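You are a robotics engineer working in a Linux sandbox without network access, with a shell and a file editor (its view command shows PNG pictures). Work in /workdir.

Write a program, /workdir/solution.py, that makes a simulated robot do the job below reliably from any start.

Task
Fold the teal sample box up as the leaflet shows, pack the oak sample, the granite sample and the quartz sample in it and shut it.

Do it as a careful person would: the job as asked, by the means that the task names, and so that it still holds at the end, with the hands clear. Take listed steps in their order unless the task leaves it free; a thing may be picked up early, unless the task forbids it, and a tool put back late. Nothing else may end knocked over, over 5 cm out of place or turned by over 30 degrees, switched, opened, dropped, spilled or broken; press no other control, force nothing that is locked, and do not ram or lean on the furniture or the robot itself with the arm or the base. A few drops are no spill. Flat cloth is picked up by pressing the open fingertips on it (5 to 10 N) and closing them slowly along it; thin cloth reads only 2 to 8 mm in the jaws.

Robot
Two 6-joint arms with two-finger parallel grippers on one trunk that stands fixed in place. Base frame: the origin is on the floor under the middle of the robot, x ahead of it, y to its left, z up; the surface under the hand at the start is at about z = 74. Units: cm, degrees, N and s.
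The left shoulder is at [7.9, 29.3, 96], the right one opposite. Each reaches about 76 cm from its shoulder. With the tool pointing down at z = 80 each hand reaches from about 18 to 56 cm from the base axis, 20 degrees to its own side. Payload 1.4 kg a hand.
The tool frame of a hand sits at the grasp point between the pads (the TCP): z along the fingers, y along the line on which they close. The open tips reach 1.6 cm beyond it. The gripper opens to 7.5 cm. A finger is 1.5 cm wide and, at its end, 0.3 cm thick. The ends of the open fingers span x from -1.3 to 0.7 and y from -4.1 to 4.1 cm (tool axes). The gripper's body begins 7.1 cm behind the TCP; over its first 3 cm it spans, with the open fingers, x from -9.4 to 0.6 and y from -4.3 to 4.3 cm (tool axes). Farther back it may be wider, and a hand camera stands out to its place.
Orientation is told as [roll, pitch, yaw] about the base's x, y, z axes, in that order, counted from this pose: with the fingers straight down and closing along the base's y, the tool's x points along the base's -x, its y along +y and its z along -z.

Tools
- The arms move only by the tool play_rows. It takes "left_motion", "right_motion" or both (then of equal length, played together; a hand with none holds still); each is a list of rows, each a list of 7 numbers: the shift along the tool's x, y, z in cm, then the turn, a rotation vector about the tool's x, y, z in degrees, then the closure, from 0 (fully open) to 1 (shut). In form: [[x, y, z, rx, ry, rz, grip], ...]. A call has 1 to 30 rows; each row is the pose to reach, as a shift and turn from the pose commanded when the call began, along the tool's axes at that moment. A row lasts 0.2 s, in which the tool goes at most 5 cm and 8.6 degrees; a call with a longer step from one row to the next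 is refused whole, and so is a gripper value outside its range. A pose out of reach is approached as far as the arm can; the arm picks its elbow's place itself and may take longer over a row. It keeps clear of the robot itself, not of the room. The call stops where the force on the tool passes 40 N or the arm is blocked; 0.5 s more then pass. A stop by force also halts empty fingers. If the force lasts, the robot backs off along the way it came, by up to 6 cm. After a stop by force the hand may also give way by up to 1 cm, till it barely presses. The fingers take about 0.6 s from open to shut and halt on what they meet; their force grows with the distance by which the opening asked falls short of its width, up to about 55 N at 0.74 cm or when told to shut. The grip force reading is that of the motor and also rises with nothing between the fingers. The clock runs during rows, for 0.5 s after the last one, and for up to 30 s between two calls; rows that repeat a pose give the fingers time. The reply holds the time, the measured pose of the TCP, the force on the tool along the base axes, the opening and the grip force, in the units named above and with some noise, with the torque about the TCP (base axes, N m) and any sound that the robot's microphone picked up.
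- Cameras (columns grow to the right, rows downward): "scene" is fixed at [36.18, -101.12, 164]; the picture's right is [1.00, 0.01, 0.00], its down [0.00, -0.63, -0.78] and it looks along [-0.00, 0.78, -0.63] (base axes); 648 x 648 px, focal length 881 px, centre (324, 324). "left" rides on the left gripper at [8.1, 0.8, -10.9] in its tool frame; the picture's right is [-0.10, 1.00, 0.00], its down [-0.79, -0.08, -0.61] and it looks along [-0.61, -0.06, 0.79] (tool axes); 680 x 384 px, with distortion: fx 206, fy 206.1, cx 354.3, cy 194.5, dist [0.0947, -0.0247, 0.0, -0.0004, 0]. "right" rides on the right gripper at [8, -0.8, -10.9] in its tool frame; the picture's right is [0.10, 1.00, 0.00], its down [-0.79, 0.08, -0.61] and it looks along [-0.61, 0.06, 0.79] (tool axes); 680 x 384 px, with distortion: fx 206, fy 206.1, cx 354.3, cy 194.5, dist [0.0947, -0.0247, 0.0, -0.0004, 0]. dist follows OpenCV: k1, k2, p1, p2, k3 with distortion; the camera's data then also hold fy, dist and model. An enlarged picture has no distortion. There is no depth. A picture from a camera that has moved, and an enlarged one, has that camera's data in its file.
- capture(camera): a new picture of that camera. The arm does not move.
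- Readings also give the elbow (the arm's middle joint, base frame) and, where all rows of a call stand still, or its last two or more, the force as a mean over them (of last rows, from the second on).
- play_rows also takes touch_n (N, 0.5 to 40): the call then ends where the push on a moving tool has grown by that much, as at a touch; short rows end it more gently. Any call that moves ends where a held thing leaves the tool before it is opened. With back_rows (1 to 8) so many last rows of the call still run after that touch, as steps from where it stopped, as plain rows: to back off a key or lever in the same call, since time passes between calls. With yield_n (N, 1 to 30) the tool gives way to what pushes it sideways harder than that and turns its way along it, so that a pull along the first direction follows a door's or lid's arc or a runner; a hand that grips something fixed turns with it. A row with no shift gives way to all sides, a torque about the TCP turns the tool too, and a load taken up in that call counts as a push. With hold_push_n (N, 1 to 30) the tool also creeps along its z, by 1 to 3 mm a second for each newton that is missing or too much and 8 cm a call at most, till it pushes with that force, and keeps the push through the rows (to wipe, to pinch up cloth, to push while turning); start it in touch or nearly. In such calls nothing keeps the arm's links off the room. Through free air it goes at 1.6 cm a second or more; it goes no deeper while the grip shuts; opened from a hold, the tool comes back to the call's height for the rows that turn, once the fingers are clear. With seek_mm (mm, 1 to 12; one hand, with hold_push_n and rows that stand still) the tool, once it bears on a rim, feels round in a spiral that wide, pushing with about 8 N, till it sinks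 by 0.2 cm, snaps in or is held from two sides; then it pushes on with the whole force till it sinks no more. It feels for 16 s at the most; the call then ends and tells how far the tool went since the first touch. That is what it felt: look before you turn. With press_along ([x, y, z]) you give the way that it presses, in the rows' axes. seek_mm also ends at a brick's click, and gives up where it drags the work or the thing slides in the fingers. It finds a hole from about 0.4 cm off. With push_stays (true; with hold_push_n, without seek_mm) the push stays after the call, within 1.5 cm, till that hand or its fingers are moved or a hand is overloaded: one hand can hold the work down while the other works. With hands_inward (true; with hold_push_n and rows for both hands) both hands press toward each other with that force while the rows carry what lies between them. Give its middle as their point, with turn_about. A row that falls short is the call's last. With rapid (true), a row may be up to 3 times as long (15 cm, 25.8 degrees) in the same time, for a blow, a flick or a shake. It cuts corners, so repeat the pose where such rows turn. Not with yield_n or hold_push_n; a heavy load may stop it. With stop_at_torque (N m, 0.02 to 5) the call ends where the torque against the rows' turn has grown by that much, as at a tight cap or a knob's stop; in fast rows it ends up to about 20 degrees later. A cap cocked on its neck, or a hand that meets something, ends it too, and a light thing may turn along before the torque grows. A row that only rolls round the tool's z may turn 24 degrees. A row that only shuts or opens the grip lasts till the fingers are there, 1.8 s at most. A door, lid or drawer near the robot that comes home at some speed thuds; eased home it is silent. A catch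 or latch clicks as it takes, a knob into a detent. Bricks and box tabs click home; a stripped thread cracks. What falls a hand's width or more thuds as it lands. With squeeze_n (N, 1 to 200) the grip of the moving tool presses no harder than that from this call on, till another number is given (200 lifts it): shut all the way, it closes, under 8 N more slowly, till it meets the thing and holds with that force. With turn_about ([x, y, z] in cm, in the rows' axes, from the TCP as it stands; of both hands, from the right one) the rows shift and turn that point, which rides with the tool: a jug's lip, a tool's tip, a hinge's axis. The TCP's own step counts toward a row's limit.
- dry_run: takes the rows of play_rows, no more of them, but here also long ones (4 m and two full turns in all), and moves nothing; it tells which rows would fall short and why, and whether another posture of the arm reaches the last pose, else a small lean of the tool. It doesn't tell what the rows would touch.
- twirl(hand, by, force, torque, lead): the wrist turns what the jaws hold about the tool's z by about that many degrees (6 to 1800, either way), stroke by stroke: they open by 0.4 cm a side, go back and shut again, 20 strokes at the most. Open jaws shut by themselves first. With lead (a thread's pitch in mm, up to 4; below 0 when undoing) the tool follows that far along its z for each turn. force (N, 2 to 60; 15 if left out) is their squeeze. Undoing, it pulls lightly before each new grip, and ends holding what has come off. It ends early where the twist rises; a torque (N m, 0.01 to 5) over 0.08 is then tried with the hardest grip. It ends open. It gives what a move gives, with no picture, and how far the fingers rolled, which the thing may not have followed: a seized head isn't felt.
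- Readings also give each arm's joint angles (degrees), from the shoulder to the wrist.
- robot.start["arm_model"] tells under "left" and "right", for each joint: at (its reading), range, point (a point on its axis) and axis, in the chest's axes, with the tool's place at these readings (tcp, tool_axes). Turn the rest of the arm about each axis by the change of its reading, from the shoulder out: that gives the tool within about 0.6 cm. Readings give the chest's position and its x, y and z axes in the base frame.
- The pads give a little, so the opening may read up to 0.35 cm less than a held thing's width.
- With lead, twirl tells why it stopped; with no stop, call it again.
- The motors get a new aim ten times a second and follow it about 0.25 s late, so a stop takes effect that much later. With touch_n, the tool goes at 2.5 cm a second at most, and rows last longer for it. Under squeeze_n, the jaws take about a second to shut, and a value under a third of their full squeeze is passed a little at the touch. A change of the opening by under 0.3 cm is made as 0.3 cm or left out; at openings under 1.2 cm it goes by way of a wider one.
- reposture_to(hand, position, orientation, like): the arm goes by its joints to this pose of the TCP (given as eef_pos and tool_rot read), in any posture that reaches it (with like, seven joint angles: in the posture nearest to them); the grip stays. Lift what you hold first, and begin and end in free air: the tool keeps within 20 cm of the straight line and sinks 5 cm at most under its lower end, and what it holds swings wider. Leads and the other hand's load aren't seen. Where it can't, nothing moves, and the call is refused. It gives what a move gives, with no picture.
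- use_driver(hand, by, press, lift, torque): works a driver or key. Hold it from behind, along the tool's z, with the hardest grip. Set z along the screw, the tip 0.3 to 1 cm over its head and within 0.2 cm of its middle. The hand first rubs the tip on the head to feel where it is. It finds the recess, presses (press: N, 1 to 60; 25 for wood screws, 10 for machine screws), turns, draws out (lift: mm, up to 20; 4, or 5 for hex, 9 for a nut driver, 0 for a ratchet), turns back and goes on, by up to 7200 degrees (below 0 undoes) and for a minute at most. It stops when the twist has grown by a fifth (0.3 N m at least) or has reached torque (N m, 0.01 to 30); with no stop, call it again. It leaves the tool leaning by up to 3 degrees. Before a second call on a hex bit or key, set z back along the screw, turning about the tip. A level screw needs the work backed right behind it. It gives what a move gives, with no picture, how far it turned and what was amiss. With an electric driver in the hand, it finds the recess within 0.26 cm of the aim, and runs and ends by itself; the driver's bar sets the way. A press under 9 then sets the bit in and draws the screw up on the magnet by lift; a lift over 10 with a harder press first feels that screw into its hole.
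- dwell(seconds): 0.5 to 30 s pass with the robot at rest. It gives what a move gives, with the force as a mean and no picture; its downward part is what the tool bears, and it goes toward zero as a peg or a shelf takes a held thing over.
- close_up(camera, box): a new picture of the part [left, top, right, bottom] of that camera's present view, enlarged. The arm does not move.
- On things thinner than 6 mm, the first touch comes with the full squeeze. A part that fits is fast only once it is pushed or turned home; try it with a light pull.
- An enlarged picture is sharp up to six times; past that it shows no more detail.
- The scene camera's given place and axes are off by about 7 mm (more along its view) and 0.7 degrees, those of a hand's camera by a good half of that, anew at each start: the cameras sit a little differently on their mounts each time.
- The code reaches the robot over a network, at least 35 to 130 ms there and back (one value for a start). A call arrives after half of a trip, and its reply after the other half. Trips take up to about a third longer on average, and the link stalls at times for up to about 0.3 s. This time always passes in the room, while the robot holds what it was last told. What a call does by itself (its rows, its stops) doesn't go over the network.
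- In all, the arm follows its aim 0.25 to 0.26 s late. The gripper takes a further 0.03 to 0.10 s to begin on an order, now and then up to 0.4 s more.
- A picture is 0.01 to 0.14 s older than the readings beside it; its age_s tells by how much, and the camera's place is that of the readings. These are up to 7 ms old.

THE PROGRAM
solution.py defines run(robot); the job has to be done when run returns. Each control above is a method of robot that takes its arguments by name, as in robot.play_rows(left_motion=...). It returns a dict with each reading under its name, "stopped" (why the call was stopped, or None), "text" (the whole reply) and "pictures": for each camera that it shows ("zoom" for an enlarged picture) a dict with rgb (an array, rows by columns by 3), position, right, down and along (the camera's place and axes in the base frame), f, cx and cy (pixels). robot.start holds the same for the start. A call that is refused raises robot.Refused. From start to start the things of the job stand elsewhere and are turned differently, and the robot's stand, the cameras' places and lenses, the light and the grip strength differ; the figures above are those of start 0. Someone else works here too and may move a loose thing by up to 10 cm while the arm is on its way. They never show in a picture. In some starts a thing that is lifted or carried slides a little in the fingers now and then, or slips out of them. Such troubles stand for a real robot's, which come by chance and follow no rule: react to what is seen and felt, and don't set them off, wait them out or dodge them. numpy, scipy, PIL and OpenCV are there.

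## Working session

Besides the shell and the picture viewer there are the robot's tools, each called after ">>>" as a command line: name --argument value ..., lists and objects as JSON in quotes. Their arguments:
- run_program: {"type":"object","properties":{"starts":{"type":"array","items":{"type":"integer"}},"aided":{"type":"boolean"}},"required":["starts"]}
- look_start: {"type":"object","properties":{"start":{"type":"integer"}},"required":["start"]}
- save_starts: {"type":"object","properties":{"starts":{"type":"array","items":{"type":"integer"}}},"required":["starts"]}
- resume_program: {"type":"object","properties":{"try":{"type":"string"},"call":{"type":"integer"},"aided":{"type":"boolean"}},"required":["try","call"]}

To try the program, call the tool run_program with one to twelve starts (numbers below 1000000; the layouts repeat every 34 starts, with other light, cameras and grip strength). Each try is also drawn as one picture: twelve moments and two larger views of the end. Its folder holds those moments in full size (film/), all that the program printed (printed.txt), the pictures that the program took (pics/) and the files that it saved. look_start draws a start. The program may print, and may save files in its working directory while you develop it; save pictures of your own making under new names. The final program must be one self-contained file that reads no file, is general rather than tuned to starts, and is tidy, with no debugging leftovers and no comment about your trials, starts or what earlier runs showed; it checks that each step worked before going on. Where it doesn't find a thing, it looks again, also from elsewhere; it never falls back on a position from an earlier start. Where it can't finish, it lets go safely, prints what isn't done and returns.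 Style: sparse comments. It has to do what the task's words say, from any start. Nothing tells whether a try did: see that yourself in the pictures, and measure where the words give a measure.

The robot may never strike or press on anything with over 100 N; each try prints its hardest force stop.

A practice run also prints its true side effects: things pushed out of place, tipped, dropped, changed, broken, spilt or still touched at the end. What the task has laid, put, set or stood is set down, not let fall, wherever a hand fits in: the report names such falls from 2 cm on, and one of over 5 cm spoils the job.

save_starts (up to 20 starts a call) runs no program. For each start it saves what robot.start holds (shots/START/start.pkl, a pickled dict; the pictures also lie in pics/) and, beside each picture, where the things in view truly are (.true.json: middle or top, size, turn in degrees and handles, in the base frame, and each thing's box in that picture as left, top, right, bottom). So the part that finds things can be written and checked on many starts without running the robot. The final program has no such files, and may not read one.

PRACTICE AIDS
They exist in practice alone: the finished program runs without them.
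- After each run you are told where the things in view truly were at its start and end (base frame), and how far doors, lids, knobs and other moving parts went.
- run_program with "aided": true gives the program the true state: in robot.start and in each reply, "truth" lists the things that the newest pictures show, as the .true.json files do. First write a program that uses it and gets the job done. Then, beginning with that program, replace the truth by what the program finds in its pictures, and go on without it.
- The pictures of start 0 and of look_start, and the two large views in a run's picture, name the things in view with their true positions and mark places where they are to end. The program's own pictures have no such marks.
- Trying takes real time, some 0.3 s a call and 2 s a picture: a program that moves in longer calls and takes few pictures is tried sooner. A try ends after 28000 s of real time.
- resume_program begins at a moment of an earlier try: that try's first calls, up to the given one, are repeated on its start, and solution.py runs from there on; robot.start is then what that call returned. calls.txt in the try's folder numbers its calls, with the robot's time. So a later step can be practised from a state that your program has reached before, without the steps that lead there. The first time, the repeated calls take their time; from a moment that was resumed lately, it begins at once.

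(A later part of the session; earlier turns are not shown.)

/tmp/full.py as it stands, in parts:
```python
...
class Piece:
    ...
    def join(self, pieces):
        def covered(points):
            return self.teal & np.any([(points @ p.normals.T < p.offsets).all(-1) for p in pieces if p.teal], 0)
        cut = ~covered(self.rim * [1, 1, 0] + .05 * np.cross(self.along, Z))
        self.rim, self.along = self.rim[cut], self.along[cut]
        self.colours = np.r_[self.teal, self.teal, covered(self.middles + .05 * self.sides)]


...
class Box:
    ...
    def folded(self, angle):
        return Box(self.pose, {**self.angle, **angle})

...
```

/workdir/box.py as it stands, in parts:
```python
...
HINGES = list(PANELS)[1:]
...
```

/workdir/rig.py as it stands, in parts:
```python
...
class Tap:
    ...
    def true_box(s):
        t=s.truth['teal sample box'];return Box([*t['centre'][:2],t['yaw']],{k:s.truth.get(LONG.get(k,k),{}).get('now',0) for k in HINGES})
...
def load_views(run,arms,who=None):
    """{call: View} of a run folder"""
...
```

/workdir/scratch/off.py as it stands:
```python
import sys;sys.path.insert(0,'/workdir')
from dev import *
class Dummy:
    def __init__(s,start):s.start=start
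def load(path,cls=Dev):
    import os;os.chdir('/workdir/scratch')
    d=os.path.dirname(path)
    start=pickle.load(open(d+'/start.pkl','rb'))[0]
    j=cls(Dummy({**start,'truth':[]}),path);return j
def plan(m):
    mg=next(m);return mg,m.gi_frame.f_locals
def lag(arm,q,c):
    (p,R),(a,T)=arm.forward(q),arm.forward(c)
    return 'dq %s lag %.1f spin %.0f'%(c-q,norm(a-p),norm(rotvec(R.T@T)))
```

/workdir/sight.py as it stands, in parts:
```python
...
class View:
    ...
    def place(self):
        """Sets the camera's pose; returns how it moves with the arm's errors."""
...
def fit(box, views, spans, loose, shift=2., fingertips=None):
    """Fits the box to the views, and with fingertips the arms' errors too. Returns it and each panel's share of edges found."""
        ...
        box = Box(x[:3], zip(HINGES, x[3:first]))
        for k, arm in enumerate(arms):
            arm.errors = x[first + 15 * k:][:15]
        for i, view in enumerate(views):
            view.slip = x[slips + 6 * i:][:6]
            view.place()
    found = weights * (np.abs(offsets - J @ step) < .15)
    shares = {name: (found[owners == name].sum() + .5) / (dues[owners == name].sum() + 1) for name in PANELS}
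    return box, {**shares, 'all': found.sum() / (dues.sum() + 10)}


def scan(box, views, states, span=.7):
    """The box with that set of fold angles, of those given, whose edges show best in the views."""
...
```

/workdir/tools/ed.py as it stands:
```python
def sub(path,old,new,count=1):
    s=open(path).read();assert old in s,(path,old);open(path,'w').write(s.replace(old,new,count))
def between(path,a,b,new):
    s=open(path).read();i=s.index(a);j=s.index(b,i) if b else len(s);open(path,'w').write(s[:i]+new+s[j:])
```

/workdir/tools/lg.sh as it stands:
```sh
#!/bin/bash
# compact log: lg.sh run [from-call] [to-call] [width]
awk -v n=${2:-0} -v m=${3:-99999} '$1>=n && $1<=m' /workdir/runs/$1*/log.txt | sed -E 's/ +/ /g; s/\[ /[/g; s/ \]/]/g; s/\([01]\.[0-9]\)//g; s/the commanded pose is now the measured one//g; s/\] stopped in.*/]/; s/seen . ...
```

```bash
cd /workdir; for s in 13 6 21 9; do echo $s; awk '/cr.*inner wall/{f=1} f' runs/084_start$s/log.txt | grep "seen" | sed -E 's/ +/ /g; s/(l|r)(s|fe|be) -?[0-9]+(\([01]\.[0-9]\))? ?//g' | cut -c1-150; done
```

```text
13
277 seen 0.87 [38.1 0.2 1.8] iw 26(1.0) TRUE [38.1 0. 2. ] iw 21
305 seen 0.85 [38.2 0.1 1.3] fw 51(0.9) iw 95(0.7) TRUE [38.2 -0.1 1. ] fw 50 wt 50 iw 54
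339 seen 0.66 [38.3 0.7 1.9] fw 55(0.4) wt 5(0.2) iw 100(0.3) TRUE [38.3 0.5 2. ] fw 90 wt 78 iw 101
371 seen 0.58 [38.4 1.2 2.4] fw 14(0.1) wt 36(0.2) iw 96(0.4) TRUE [38.3 1. 2. ] fw 90 wt 80 iw 100
403 seen 0.59 [38.3 1.1 2.4] fw 15(0.0) wt 36(0.0) iw 96(0.3) TRUE [38.3 0.9 2. ] fw 90 wt 80 iw 100
435 seen 0.60 [38.4 1.2 2.5] fw 16(0.1) wt 37(0.2) iw 97(0.3) bw -3(0.8) l 4(0.8) TRUE [38.3 0.9 2. ] fw 90 wt 79 iw 100
6
377 seen 0.82 [ 38. -0.3 179.3] wt 7(0.8) iw 20(0.9) TRUE [ 39.1 -0.8 180. ] iw 22
404 seen 0.80 [ 38. -0.3 179.6] fw 56(0.4) wt 4(0.3) iw 84(0.6) TRUE [ 39.1 -0.8 180. ] fw 51 wt 49 iw 61
438 seen 0.63 [ 38.3 -0.9 179.2] fw 46(0.1) wt 41(0.1) iw 70(0.3) TRUE [ 39.5 -1.5 179. ] fw 90 wt 78 iw 102
470 seen 0.57 [ 38.4 -1.6 177.9] fw 15(0.0) wt 37(0.1) iw 97(0.2) TRUE [ 39.6 -2. 178. ] fw 90 wt 78 iw 101
502 seen 0.61 [ 38.4 -1.5 177.9] fw 14(0.0) wt 37(0.0) iw 97(0.2) TRUE [ 39.6 -2. 178. ] fw 90 wt 80 iw 99
534 seen 0.62 [ 38.4 -1.4 177.9] fw 15(0.0) wt 37(0.0) iw 96(0.2) TRUE [ 39.6 -1.9 178. ] fw 90 wt 79 iw 100
21
290 seen 0.92 [37.5 0.6 7.9] iw 24(1.0) TRUE [36.6 0. 8. ] iw 23
318 seen 0.80 [37.5 0.7 7.5] fw 47(0.6) wt 34(0.4) iw 64(0.7) TRUE [36.7 0. 7. ] fw 51 wt 52 iw 56
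352 seen 0.87 [37.3 0.9 7.6] fw 51(0.6) wt 32(0.5) iw 62(0.7) TRUE [36.6 0.3 7. ] fw 52 wt 48 iw 65
389 seen 0.88 [37.3 0.9 7.6] fw 50(0.7) wt 31(0.6) iw 76(0.9) TRUE [36.5 0.4 7. ] fw 52 wt 34 iw 70
422 seen 0.91 [37.4 1.6 9.8] fw 51(0.9) wt 31(0.7) iw 75(0.9) TRUE [36.6 1. 10. ] fw 52 wt 34 iw 70
454 seen 0.89 [37.2 2.2 8.7] fw 50(0.8) wt 31(0.8) iw 76(0.9) TRUE [36.4 1.5 8. ] fw 52 wt 34 iw 70
9
337 seen 0.89 [37.2 1.1 0.9] wt 4(0.8) iw 21(1.0) TRUE [37.8 1.1 1. ] iw 22
365 seen 0.58 [37.3 1.9 0.9] fw 15(0.1) iw 128(0.4) TRUE [37.9 1.8 1. ] fw 90 wt 70 iw 107
396 seen 0.60 [37.2 2. 1.1] fw 14(0.0) iw 128(0.4) TRUE [37.9 1.8 1. ] fw 90 wt 80 iw 99
428 seen 0.60 [37.2 1.9 1.2] fw 15(0.1) iw 128(0.4) TRUE [37.9 1.8 1. ] fw 90 wt 80 iw 99
460 seen 0.60 [37.3 2. 1.2] fw 15(0.0) iw 128(0.4) TRUE [37.9 1.8 1. ] fw 90 wt 80 iw 99
492 seen 0.62 [37.2 1.9 1.2] fw 14(0.0) iw 128(0.4) TRUE [37.9 1.8 1. ] fw 90 wt 80 iw 99
```

```bash
cd /workdir; tools/lg.sh 077 | sed 's/TRUE \[[^]]*\]//' | cut -c1-120; echo; tools/lg.sh 084_start21 352 380 | sed 's/TRUE \[[^]]*\]//'| cut -c1-120
```

```text
222 hold r tip [44. -8.6 74.] rpy [12. 7. -29.] F [0.1 0.8 14.7] w 0.00 [43.9 -8.3 74.3]
229 4 tip 4.9 5.5 F -4.8 -0.1 w 0.0  fw 31 wt 12 iw 45
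231 5 tip 3.5 6.9 F -1.6 -0.8 w 6.0  fw 53 wt 7 iw 33
233 6 tip 1.6 7.3 F -2.6 -1.1 w 6.0  fw 67 wt 8 iw 34
235 7 tip -1.0 6.9 F -2.6 -1.5 w 5.0  fw 90 wt 7 iw 32
237 8 tip -1.4 6.1 F -5.0 -8.5 w 4.0  fw 91 wt 15 iw 45
239 9 tip -1.9 5.0 F -2.8 -8.6 w 4.0  fw 91 wt 48 iw 47
241 10 tip -2.4 2.7 F 0.9 -4.8 w 3.3  fw 88 wt 92 iw 46
243 11 tip -1.9 0.9 F 1.3 -2.9 w 2.8  fw 89 wt 97 iw 62
245 12 tip -2.2 0.8 F -0.4 -1.4 w 2.5  fw 89 wt 97 iw 62
245 rolled l tip [43.5 0. 74.9] rpy [-1. -13. -4.] F [-1.9 0.6 1.4] w 2.51 [-1. -0. -0.8]
246  fw 89 wt 97 iw 62
247 pinch l tip [43.5 0.6 75.] rpy [-0. -12. -4.] F [2. -2.4 -0.6] w 0.84
248  fw 90 wt 69 iw 112
249 eased l tip [43.5 0.6 75.] rpy [-0. -12. -4.] F [0.1 -1. -1.8] w 0.87 18.6
250  fw 90 wt 69 iw 111
251 eased l tip [43.5 0.6 75.] rpy [-0. -12. -4.] F [-0.2 -0.9 -1.9] w 0.91 6.9
252  fw 90 wt 69 iw 111
253 seating l tip [43.3 0.7 74.8] rpy [-0. -12. -4.] F [-0.2 -0.3 9.] w 0.91 8.3 None
254  fw 90 wt 77 iw 104
255 !! ['heard: click, click'] None [1.6, 0.0, 15.0] [-0.4, 0.1, 16.1]
255 seating l tip [43.2 0.8 74.] rpy [0. -12. -4.] F [0.7 -1.1 14.9] w 0.91 8.2 click, click
256  fw 90 wt 81 iw 100
257 seating l tip [43.2 1. 73.9] rpy [0. -12. -4.] F [0.1 -0.5 22.4] w 0.91 8.6 None
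258  fw 90 wt 81 iw 100
264  fw 90 wt 80 iw 99

352 seen  ls 92 rs 92 lfe 90 rfe 90 lbe -19 rbe -21 fw 52 wt 48 iw 65
352 rolling the front wall [('roll', None)] [3.1]
359 hold l tip [36.6 5.2 73.9] rpy [-14. -0. 30.] F [0.6 -0.3 13.6] w 0.00 [36.7 4.8 74.3]
364 !! ['stopped in row 30 (right hand): the held thing left the tool; ']
365 rolled r tip [38.4 -6. 76.2] rpy [1. -0. 8.] F [-0.2 -0.4 2.3] w 2.56 [0.1 0.5 0.3]
366  ls 92 rs 92 lfe 90 rfe 90 lbe -19 rbe -21 fw 87 wt 52 iw 101
367 pinch r tip [38.4 -6.1 76.1] rpy [1. -0. 8.] F [-0.3 0.8 0.] w 0.84
368  ls 92 rs 92 lfe 90 rfe 90 lbe -19 rbe -21 fw 90 wt 61 iw 118
369 eased r tip [38.4 -6.1 76.1] rpy [1. -0. 8.] F [-0.2 1.2 0.1] w 0.84 31.4
370 eased r tip [38.4 -6.2 76.1] rpy [1. -0. 8.] F [-0.3 0.9 0.2] w 0.84 31.1
371 eased r tip [38.4 -6.2 76.1] rpy [1. -0. 8.] F [-0.2 1.1 0.1] w 0.84 31.1
372 eased r tip [38.4 -6.2 76.1] rpy [1. -0. 8.] F [-0.5 0.9 0.1] w 0.84 31.0
373 eased r tip [38.4 -6.2 76.1] rpy [1. -0. 8.] F [-0.2 1. -0.] w 0.84 31.1
374 seated r tip [38.4 -6.3 76.1] rpy [0. -0. 8.] F [-1.9 -0.2 24.1] w 0.84 None
375  ls 92 rs 92 lfe 90 rfe 90 lbe -19 rbe -21 fw 90 wt 61 iw 118
```

```bash
cd /workdir; cat > /tmp/e.py <<'E'
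import sys;sys.path.insert(0,'tools')
from ed import *
sub('sight.py',"    return box, {**shares, 'all': found.sum() / (dues.sum() + 10)}","    return box, {**shares, 'all': found.sum() / (dues.sum() + 10), 'score': 1.5 * found.sum() - dues.sum() / 2}")
E
python /tmp/e.py; cat > scratch/t23.py <<'E'
from off import *
import glob,re,time
H={'latched':(90,79,101),'pop':(52,50,58),'pop2':(52,34,70)}
for run in sorted(glob.glob('/workdir/runs/084*')):
    cs=sorted(int(f.split('/c')[-1][:-4]) for f in glob.glob(run+'/c[0-9]*.pkl'))
    for a,c in list(zip(cs,cs[1:]))[-6:-1]:
        j=load(f'{run}/c{c}.pkl');prev=pickle.load(open(f'{run}/c{a}.pkl','rb'))[2]['box'];V=load_views(run,j.arms)
        views=[V[n] for n in range(c-4,c+1)]
        views[-1].given,views[-1].spread=(j.scene.at,j.scene.R),j.scene.spread;views[-1].place()
        box=fit(prev,views,COARSE,{},3)[0];t=j.robot.true_box();K=('front wall','wall top','inner wall')
        out=[]
        for n,b in [('scan',scan(box,views,ROLLED,2))]+[(n,box.folded(dict(zip(K,h)))) for n,h in H.items()]:
            b,s=fit(b,views,FINE,dict.fromkeys(HINGES,6));out.append('%s %s %.2f %.0f'%(n,[round(b.angle[k]) for k in K],s['all'],s['score']))
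        print(run[-2:],c,[round(t.angle[k]) for k in K],' | '.join(out),flush=True)
E
cd scratch; python t23.py 2>&1 | tr -d ','
```

```text
13 277 [0 0 21] scan [-2 1 23] 0.88 760 | latched [90 79 101] 0.87 459 | pop [42 58 66] 0.75 469 | pop2 [39 27 63] 0.73 475
13 305 [50 50 54] scan [51 1 95] 0.85 557 | latched [85 79 101] 0.84 456 | pop [49 50 56] 0.88 627 | pop2 [50 36 70] 0.87 621
13 339 [90 78 101] scan [55 5 100] 0.66 401 | latched [90 80 101] 0.91 490 | pop [55 56 64] 0.66 370 | pop2 [55 41 76] 0.65 368
13 371 [90 80 100] scan [14 36 96] 0.58 339 | latched [90 80 101] 0.88 482 | pop [53 48 57] 0.65 385 | pop2 [55 41 77] 0.65 363
13 403 [90 80 100] scan [15 36 96] 0.59 335 | latched [91 80 101] 0.88 476 | pop [55 57 64] 0.65 359 | pop2 [55 41 77] 0.66 366
21 290 [0 1 23] scan [-2 3 23] 0.93 817 | latched [93 80 102] 0.87 502 | pop [52 53 62] 0.80 521 | pop2 [35 26 63] 0.78 587
21 318 [51 52 56] scan [47 34 64] 0.80 535 | latched [86 80 103] 0.84 483 | pop [49 52 60] 0.82 598 | pop2 [50 39 73] 0.81 589
21 352 [52 48 65] scan [51 32 62] 0.87 637 | latched [89 80 102] 0.89 536 | pop [50 54 61] 0.90 669 | pop2 [51 40 75] 0.90 676
21 389 [52 34 70] scan [50 31 76] 0.88 699 | latched [87 79 101] 0.90 544 | pop [49 49 57] 0.88 704 | pop2 [50 35 71] 0.89 704
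21 422 [52 34 70] scan [51 31 75] 0.91 683 | latched [91 81 104] 0.88 529 | pop [50 48 57] 0.91 662 | pop2 [51 35 71] 0.91 678
t6 377 [0 0 22] scan [-2 31 61] 0.70 686 | latched [93 79 101] 0.80 548 | pop [34 60 68] 0.69 554 | pop2 [32 35 72] 0.71 573
t6 404 [51 49 61] scan [56 4 84] 0.80 666 | latched [87 78 101] 0.75 517 | pop [50 53 59] 0.83 710 | pop2 [52 38 73] 0.82 699
t6 438 [90 78 102] scan [46 41 70] 0.63 399 | latched [90 80 101] 0.82 487 | pop [53 55 62] 0.62 368 | pop2 [53 41 77] 0.62 367
t6 470 [90 78 101] scan [15 37 97] 0.57 338 | latched [90 80 101] 0.80 473 | pop [52 50 57] 0.64 381 | pop2 [51 36 72] 0.61 367
t6 502 [90 80 99] scan [14 37 97] 0.61 434 | latched [90 80 101] 0.78 564 | pop [53 56 64] 0.65 453 | pop2 [52 40 76] 0.65 451
t9 337 [0 0 22] scan [-2 2 23] 0.89 1011 | latched [96 80 101] 0.86 606 | pop [35 59 67] 0.74 655 | pop2 [36 46 81] 0.74 658
t9 365 [90 70 107] scan [15 3 128] 0.58 374 | latched [89 80 101] 0.86 516 | pop [49 49 57] 0.63 407 | pop2 [50 41 76] 0.62 376
t9 396 [90 80 99] scan [14 3 128] 0.60 394 | latched [89 80 101] 0.91 530 | pop [50 56 64] 0.63 374 | pop2 [50 40 76] 0.62 367
t9 428 [90 80 99] scan [15 3 128] 0.60 381 | latched [89 80 101] 0.87 505 | pop [51 54 62] 0.63 373 | pop2 [51 40 76] 0.62 370
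t9 460 [90 80 99] scan [15 3 128] 0.60 398 | latched [89 80 101] 0.86 509 | pop [49 49 57] 0.64 421 | pop2 [50 40 75] 0.61 358
```

```bash
cd /workdir; f(){ tools/lg.sh "$@" | sed -E 's/seen TRUE \[[^]]*\]/=>/; s/ rpy / /; s/ tip / /' | grep -v "raising\|turning" | cut -c1-135; }; echo 13; f 084_start13 52 172; echo 6;  f 084_start6 52 130; 
```

```text
13
57 landed r [28.5 -16.5 74.] [2. 0. -66.] F [0.5 -1.4 8.4] w 7.50 [-0.2 -0. -0.2]
62 bear r [28.6 -16.7 73.8] [1. -1. -66.] F [-8.1 -3.4 26.4] w 7.42 [-0. -0.3 -0.4] [-0.1 -0.2 -0.6] cop -3.7
63 clamp r [28.8 -16.7 73.8] [2. -1. -66.] F [-6.4 -2.4 25.8] w 6.53 19.6
64 !! ['stopped in row 6 (right hand): the arm was blocked; ']
64 rolled r [28.2 -16.6 77.7] [-48. 1. -66.] F [1.7 0.5 0.1] w 3.98
75 => ls 25
85 landed l [47.8 -1.9 74.5] [-2. -16. -65.] F [0.2 -0.1 0.3] w 7.50 [0.2 -0.2 0.2]
88 bear l [46.8 -1.4 73.8] [-3. -13. -65.] F [6.2 3.5 24.5] w 7.50 [-0.7 0.3 -0.5] [-0.7 0.3 -0.8] cop -2.3
89 clamp l [46.7 -1.5 73.8] [-3. -13. -64.] F [5.5 3.3 24.4] w 6.16 20.2
90 rolled l [45.2 -2.5 75.] [43. -11. -75.] F [3. 1.2 13.] w 2.34
99 => ls 25 rs 10
108 landed l [46.8 -2.2 74.2] [-3. -15. -64.] F [-0.3 0.7 1.1] w 7.50 [0.1 -0.1 -0.1]
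111 bear l [46. -1.7 73.8] [-3. -13. -65.] F [6.1 3.5 25.8] w 7.50 [-0.8 0.4 -0.5] [-0.7 0.4 -0.9] cop -2.3
112 clamp l [46.4 -1.5 73.9] [-1. -13. -65.] F [6.9 3.4 25.5] w 4.67 19.8
112 trouble: the finger slid over the edge
113 !! ['stopped in row 4 (left hand): the held thing left the tool; ']
124 => ls 24 rs 8
134 landed l [44.2 -3.1 74.5] [-2. -15. -64.] F [-0.2 0. 0.3] w 7.50 [0.1 -0.2 0.2]
136 bear l [43.5 -2.6 73.8] [-2. -14. -64.] F [4.6 2.2 27.3] w 7.49 [-0.6 0.3 -0.5] [-0.6 0.3 -0.8] cop -2.5
137 clamp l [44. -2.3 73.8] [-1. -13. -64.] F [4.9 2.3 26.7] w 4.70 19.2
137 trouble: the finger slid over the edge
146 => ls 24 rs 12
152 hold r [28.6 -11.7 74.] [-0. 0. -60.] F [0.3 1.1 15.9] w 0.00 [28.6 -11.7 74.3]
157 down l [48. -0.5 74.1] [-23. 8. 18.] F [-0.4 1.2 2.6] w 0.00 [47.9 -0.4 74.2]
158 gate l [39.5 -3.4 76.5] [-21. 11. 17.] F [5.5 2.5 3.3] w 0.00 105.0 -1.8 -1.0
159 gate l [39.2 -3.4 76.1] [-21. 10. 18.] F [5.9 1.2 10.] w 0.00 135.0 -0.3 -1.0
160 gate l [38.6 -3.2 74.9] [-19. 8. 19.] F [4.8 0.4 24.5] w 0.00 160.0 0.6 -1.0
160 swept l [38.6 -3.2 74.9] [-19. 8. 19.] F [4.8 0.4 24.5] w 0.00 [38.7 -4.8 75.9] [3.8 1.8 29.5]
171 => ls 24 rs 92 rfe -36 rbe -32
6
58 landed r [32.7 8.7 74.4] [-2. -15. 61.] F [-0.6 -0.7 5.8] w 7.51 [-0. -0. 0.1]
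61 bear r [32.4 8.2 73.6] [-1. -14. 61.] F [-5.3 4.8 27.6] w 7.48 [-0.4 -0.5 -0.8] [-0.4 -0.6 -0.9] cop -1.8
62 clamp r [32.6 8. 73.6] [-1. -14. 60.] F [-4.9 4. 27.2] w 6.55 18.3
63 rolled r [33.9 7.7 75.5] [43. -11. 51.] F [-7. 5.7 23.8] w 5.13
64 !! ['stopped in row 4 (right hand): the held thing left the tool; ']
76 => rs 26
83 landed r [53.5 -3.4 74.1] [3. -20. 60.] F [-2.3 -1. 1.4] w 7.51 [0.1 0. -0.3]
88 !! ['stopped in row 3 (right hand): the arm was blocked (hand on something outside); ']
88 bear r [53.4 -3.2 74.] [3. -20. 59.] F [5. -3.1 24.1] w 7.51 [-0. 0.2 -0.3] [-0. 0.2 -0.6] cop -1.1
89 clamp r [53.7 -3.1 74.2] [2. -21. 59.] F [0.1 -0.6 1.6] w 0.00 0.0
89 trouble: the finger slid over the edge
99 => rs 26
106 landed r [51. -1.7 74.1] [2. -15. 60.] F [0.7 -0.1 2.4] w 7.48 [0. 0.2 -0.2]
110 bear r [50.1 -1.6 73.1] [4. -14. 59.] F [7.3 -2. 25.9] w 7.48 [-0.8 0.3 -1.1] [-0.9 0.3 -1.6] cop -2.3
111 clamp r [50. -1.6 73.1] [4. -14. 59.] F [6.2 -2.7 25.9] w 6.38 17.1
112 !! ['stopped in row 10 (right hand): the arm was blocked; ']
112 rolled r [50.2 -1.4 76.2] [-44. -12. 69.] F [-0.2 -0.5 0.3] w 4.00
123 => ls 22 rs 26
129 hold l [35.5 8.5 74.] [8. 12. -149.] F [1.5 0.1 16.] w 0.00 [35.7 8.7 74.3]
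```

```bash
cd /workdir; f(){ tools/lg.sh "$@" | sed -E 's/seen TRUE \[[^]]*\]/=>/; s/ rpy / /; s/ tip / /' | grep -v "raising\|turning" | cut -c1-135; }; echo 9; f 084_start9 72 180; echo 21;  f 084_start21 118 172; echo 6; f 084_start6 195 240; f 084_start6 330 354
```

```text
9
75 => ls 26
82 hold l [49.8 3.4 73.8] [0. 15. 60.] F [1.4 -0.6 18.] w 0.00 [49.7 3.2 74.3]
86 down r [27.5 2.4 74.1] [-15. -6. 101.] F [-0.3 -0.2 3.] w 0.00 [27.5 2.3 74.2]
87 !! ['right hand : row 8 (row 8: the arm would meet the other arm; short by 1.5 cm and 1.0 degrees)'] None [1.6, -0.5, 18.2] [-5.2, -
87 trouble: a move was cut short
100 => ls 30
107 hold r [48.1 -4.5 73.8] [-1. -0. -60.] F [-0.7 0.1 16.9] w 0.00 [48.4 -4. 74.3]
111 down l [31.1 1.6 74.] [16. 0. -120.] F [-0.5 0.5 2.2] w 0.00 [31.1 1.6 74.2]
112 !! ['left hand : row 9 (row 9: the arm would meet the other arm; short by 0.5 cm and 1.0 degrees)'] None [-3.7, 1.1, -1.8] [-1.9, -
112 trouble: a move was cut short
114 !! ['left hand : row 1 (row 1: the arm would meet the other arm; short by 1.6 cm and 0.0 degrees)'] None [-4.2, 0.6, -1.6] [-1.6, 0
125 => ls 42
132 hold r [51.9 -4.9 74.] [1. -29. 90.] F [-0.2 -0.1 18.8] w 0.00 [52.3 -4.5 74.3]
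136 down l [35.7 1.2 74.] [15. 5. -139.] F [-0.6 0.5 1.2] w 0.00 [35.7 1.3 74.2]
137 gate l [42.2 0.7 77.5] [17. 6. -139.] F [-4.5 0.8 1.2] w 0.00 105.0 -0.7 -0.0
138 gate l [40.9 2.1 74.3] [9. 3. -139.] F [-4.3 -1.1 2.1] w 0.00 135.0 2.6 -2.8
139 gate l [41. 2.3 73.9] [8. 2. -140.] F [-7.2 1.3 3.7] w 0.00 135.0 2.6 -3.2
140 gate l [41.1 2.3 73.8] [6. 1. -140.] F [-9.7 1.3 6.] w 0.00 135.0 2.5 -3.2
141 gate l [41.1 2.3 73.8] [4. -1. -140.] F [-12.2 0.2 8.8] w 0.00 135.0 2.4 -3.2
143 gate l [40.6 2.2 73.1] [3. -3. -140.] F [-7.3 -1. 29.7] w 0.00 160.0 4.2 -2.9
143 swept l [40.6 2.2 73.1] [3. -3. -140.] F [-7.3 -1. 29.7] w 0.00 [44.6 0.3 75.9] [-4.1 0.4 29.5]
154 => ls 58
161 hold r [52.1 -5.2 73.7] [-1. 14. -91.] F [-0.8 -0.2 17.6] w 0.00 [52.4 -4.6 74.3]
165 down l [37.3 4.2 77.1] [3. 16. -139.] F [-0.2 -0.4 0.3] w 0.00 [37.3 4.2 77.3]
166 gate l [43.4 3.4 77.6] [6. 17. -138.] F [-4.3 2.5 1.4] w 0.00 105.0 -1.4 0.1
167 gate l [44.3 3.2 76.5] [5. 16. -139.] F [-4. 2.2 9.] w 0.00 135.0 -0.5 -0.6
168 gate l [44.7 3. 75.] [3. 14. -140.] F [-3. 0.8 24.6] w 0.00 160.0 0.4 -0.9
168 swept l [44.7 3. 75.] [3. 14. -140.] F [-3. 0.8 24.6] w 0.00 [45.1 3.3 75.9] [-4.1 0.5 29.5]
179 => ls 94 lfe -43 lbe -43
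179 station 1.5 [39. 0. 22.] 6
179 bring [39. 0. 22.] left side []
21
122 => ls 26 rs 92 rfe -37 rbe -35
129 hold l [44.4 -2.3 73.9] [-25. -14. -27.] F [0.1 -0.5 17.1] w 0.00 [44.4 -2.8 74.3]
133 down r [29.9 -13.9 74.] [-8. -1. 140.] F [0. -0.1 0.5] w 0.00 [29.9 -13.9 74.2]
134 gate r [39.6 -8.5 79.3] [-17. 1. 141.] F [-0.4 -0.8 0.6] w 0.00 105.0 -4.4 1.8
135 gate r [38.6 -9.2 76.] [-11. -1. 141.] F [-1.8 -0.7 1.] w 0.00 135.0 -1.5 -1.1
136 gate r [36.7 -10.5 74.2] [-5. -4. 141.] F [-2.8 -2.5 25.9] w 0.00 160.0 2.1 -1.7
136 swept r [36.7 -10.5 74.2] [-5. -4. 141.] F [-2.8 -2.5 25.9] w 0.00 [38.7 -9.8 75.9] [-3.8 -1.7 29.5]
147 => ls 57 rs 92 rfe -37 rbe -35
154 hold l [44.3 -2.6 73.9] [-13. -7. -29.] F [1.6 -0.9 17.8] w 0.00 [44.4 -2.8 74.3]
158 down r [31.5 -13.1 77.1] [-10. 12. 139.] F [-0.1 0.4 0.3] w 0.00 [31.4 -13.1 77.2]
159 gate r [37. -10. 78.] [-14. 13. 138.] F [-3.4 -1.5 0.7] w 0.00 105.0 -1.5 0.5
160 gate r [38.1 -9.6 77.] [-13. 12. 139.] F [-3.5 -2.5 7.7] w 0.00 135.0 -0.8 -0.1
161 gate r [38.5 -9.9 75.2] [-10. 12. 139.] F [-1.3 -2.2 23.6] w 0.00 160.0 0.2 -0.7
161 swept r [38.5 -9.9 75.2] [-10. 12. 139.] F [-1.3 -2.2 23.6] w 0.00 [38.7 -9.8 75.9] [-3.8 -1.7 29.5]
172 => ls 94 rs 92 lfe -44 rfe -37 lbe -44 rbe -35
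6
195 => ls 90 rs 90 lfe -30 rfe 95 lbe -26 rbe -11
202 grip r [48.5 -0.5 76.7] [1. -23. 61.] F [-0.2 -0.4 0.4] w 0.26 [48.4 -0.7 76.6]
203 hold r [48.4 -0.7 76.3] [1. -22. 61.] F [1.4 1.4 14.7] w 0.26 [48.4 -0.7 76.6]
206 swept l [52.4 8.2 76.7] [-23. -10. 34.] F [-0.6 2.3 -1.5] w 0.00 [51.8 9.3 76.2] [-2.8 3.9 0.1]
206 hold r [48.5 -0.7 76.3] [1. -22. 60.] F [1.4 0.6 14.3] w 0.26
207 TRUE [44.1 9. 151.] ls 90 rs 90 lfe 172 rfe 95 lbe -26 rbe -11
219 => ls 91 rs 90 lfe 94 rfe 95 lbe -26 rbe -11
225 grip r [48.6 -0.4 76.6] [1. -45. 60.] F [-0.2 -0.2 0.7] w 0.23 [48.5 -0.6 76.6]
226 hold r [48.4 -0.7 76.2] [2. -44. 60.] F [1.1 1.1 9.5] w 0.23 [48.5 -0.6 76.6]
229 swept l [52.6 8.5 77.1] [-3. 15. 89.] F [-2.6 1. 0.1] w 0.00 [51.6 9.7 76.2] [-2.8 3.9 0.1]
229 hold r [48.5 -0.8 76.2] [1. -44. 59.] F [0.2 1.5 11.1] w 0.23
230 TRUE [44.2 9. 150.] ls 90 rs 90 lfe 172 rfe 94 lbe -7 rbe -11
331 => ls 91 rs 89 lfe 103 rfe 94 lbe -14 rbe -11
337 grip r [47.7 -5.4 76.9] [-0. 23. -90.] F [-0.3 -0.3 0.7] w 0.23 [47.3 -5.6 76.5]
338 hold r [47.6 -5.8 76.4] [-1. 22. -91.] F [1.1 0.4 14.2] w 0.23 [47.3 -5.6 76.6]
341 swept l [47. 4.5 77.4] [-5. 1. 76.] F [-4.5 3.2 0.8] w 0.00 [44.8 5. 76.2] [-4.3 2. 0.1]
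341 hold r [47.7 -5.8 76.4] [-1. 22. -91.] F [1.1 0. 13.5] w 0.23
342 TRUE [39.3 0.1 179.] ls 90 rs 89 lfe 172 rfe 94 lbe -2 rbe -11
354 => ls 91 rs 89 lfe 103 rfe 94 lbe -10 rbe -11
354 rolling the front wall [('crease', 'inner wall')] [1.]
```

```bash
cd /workdir; wc -l core.py box.py sight.py room.py arms.py survey.py moves.py packing.py job.py
```

```text
  236 core.py
  127 box.py
  178 sight.py
  107 room.py
  187 arms.py
  161 survey.py
  316 moves.py
  142 packing.py
  197 job.py
 1651 total
```

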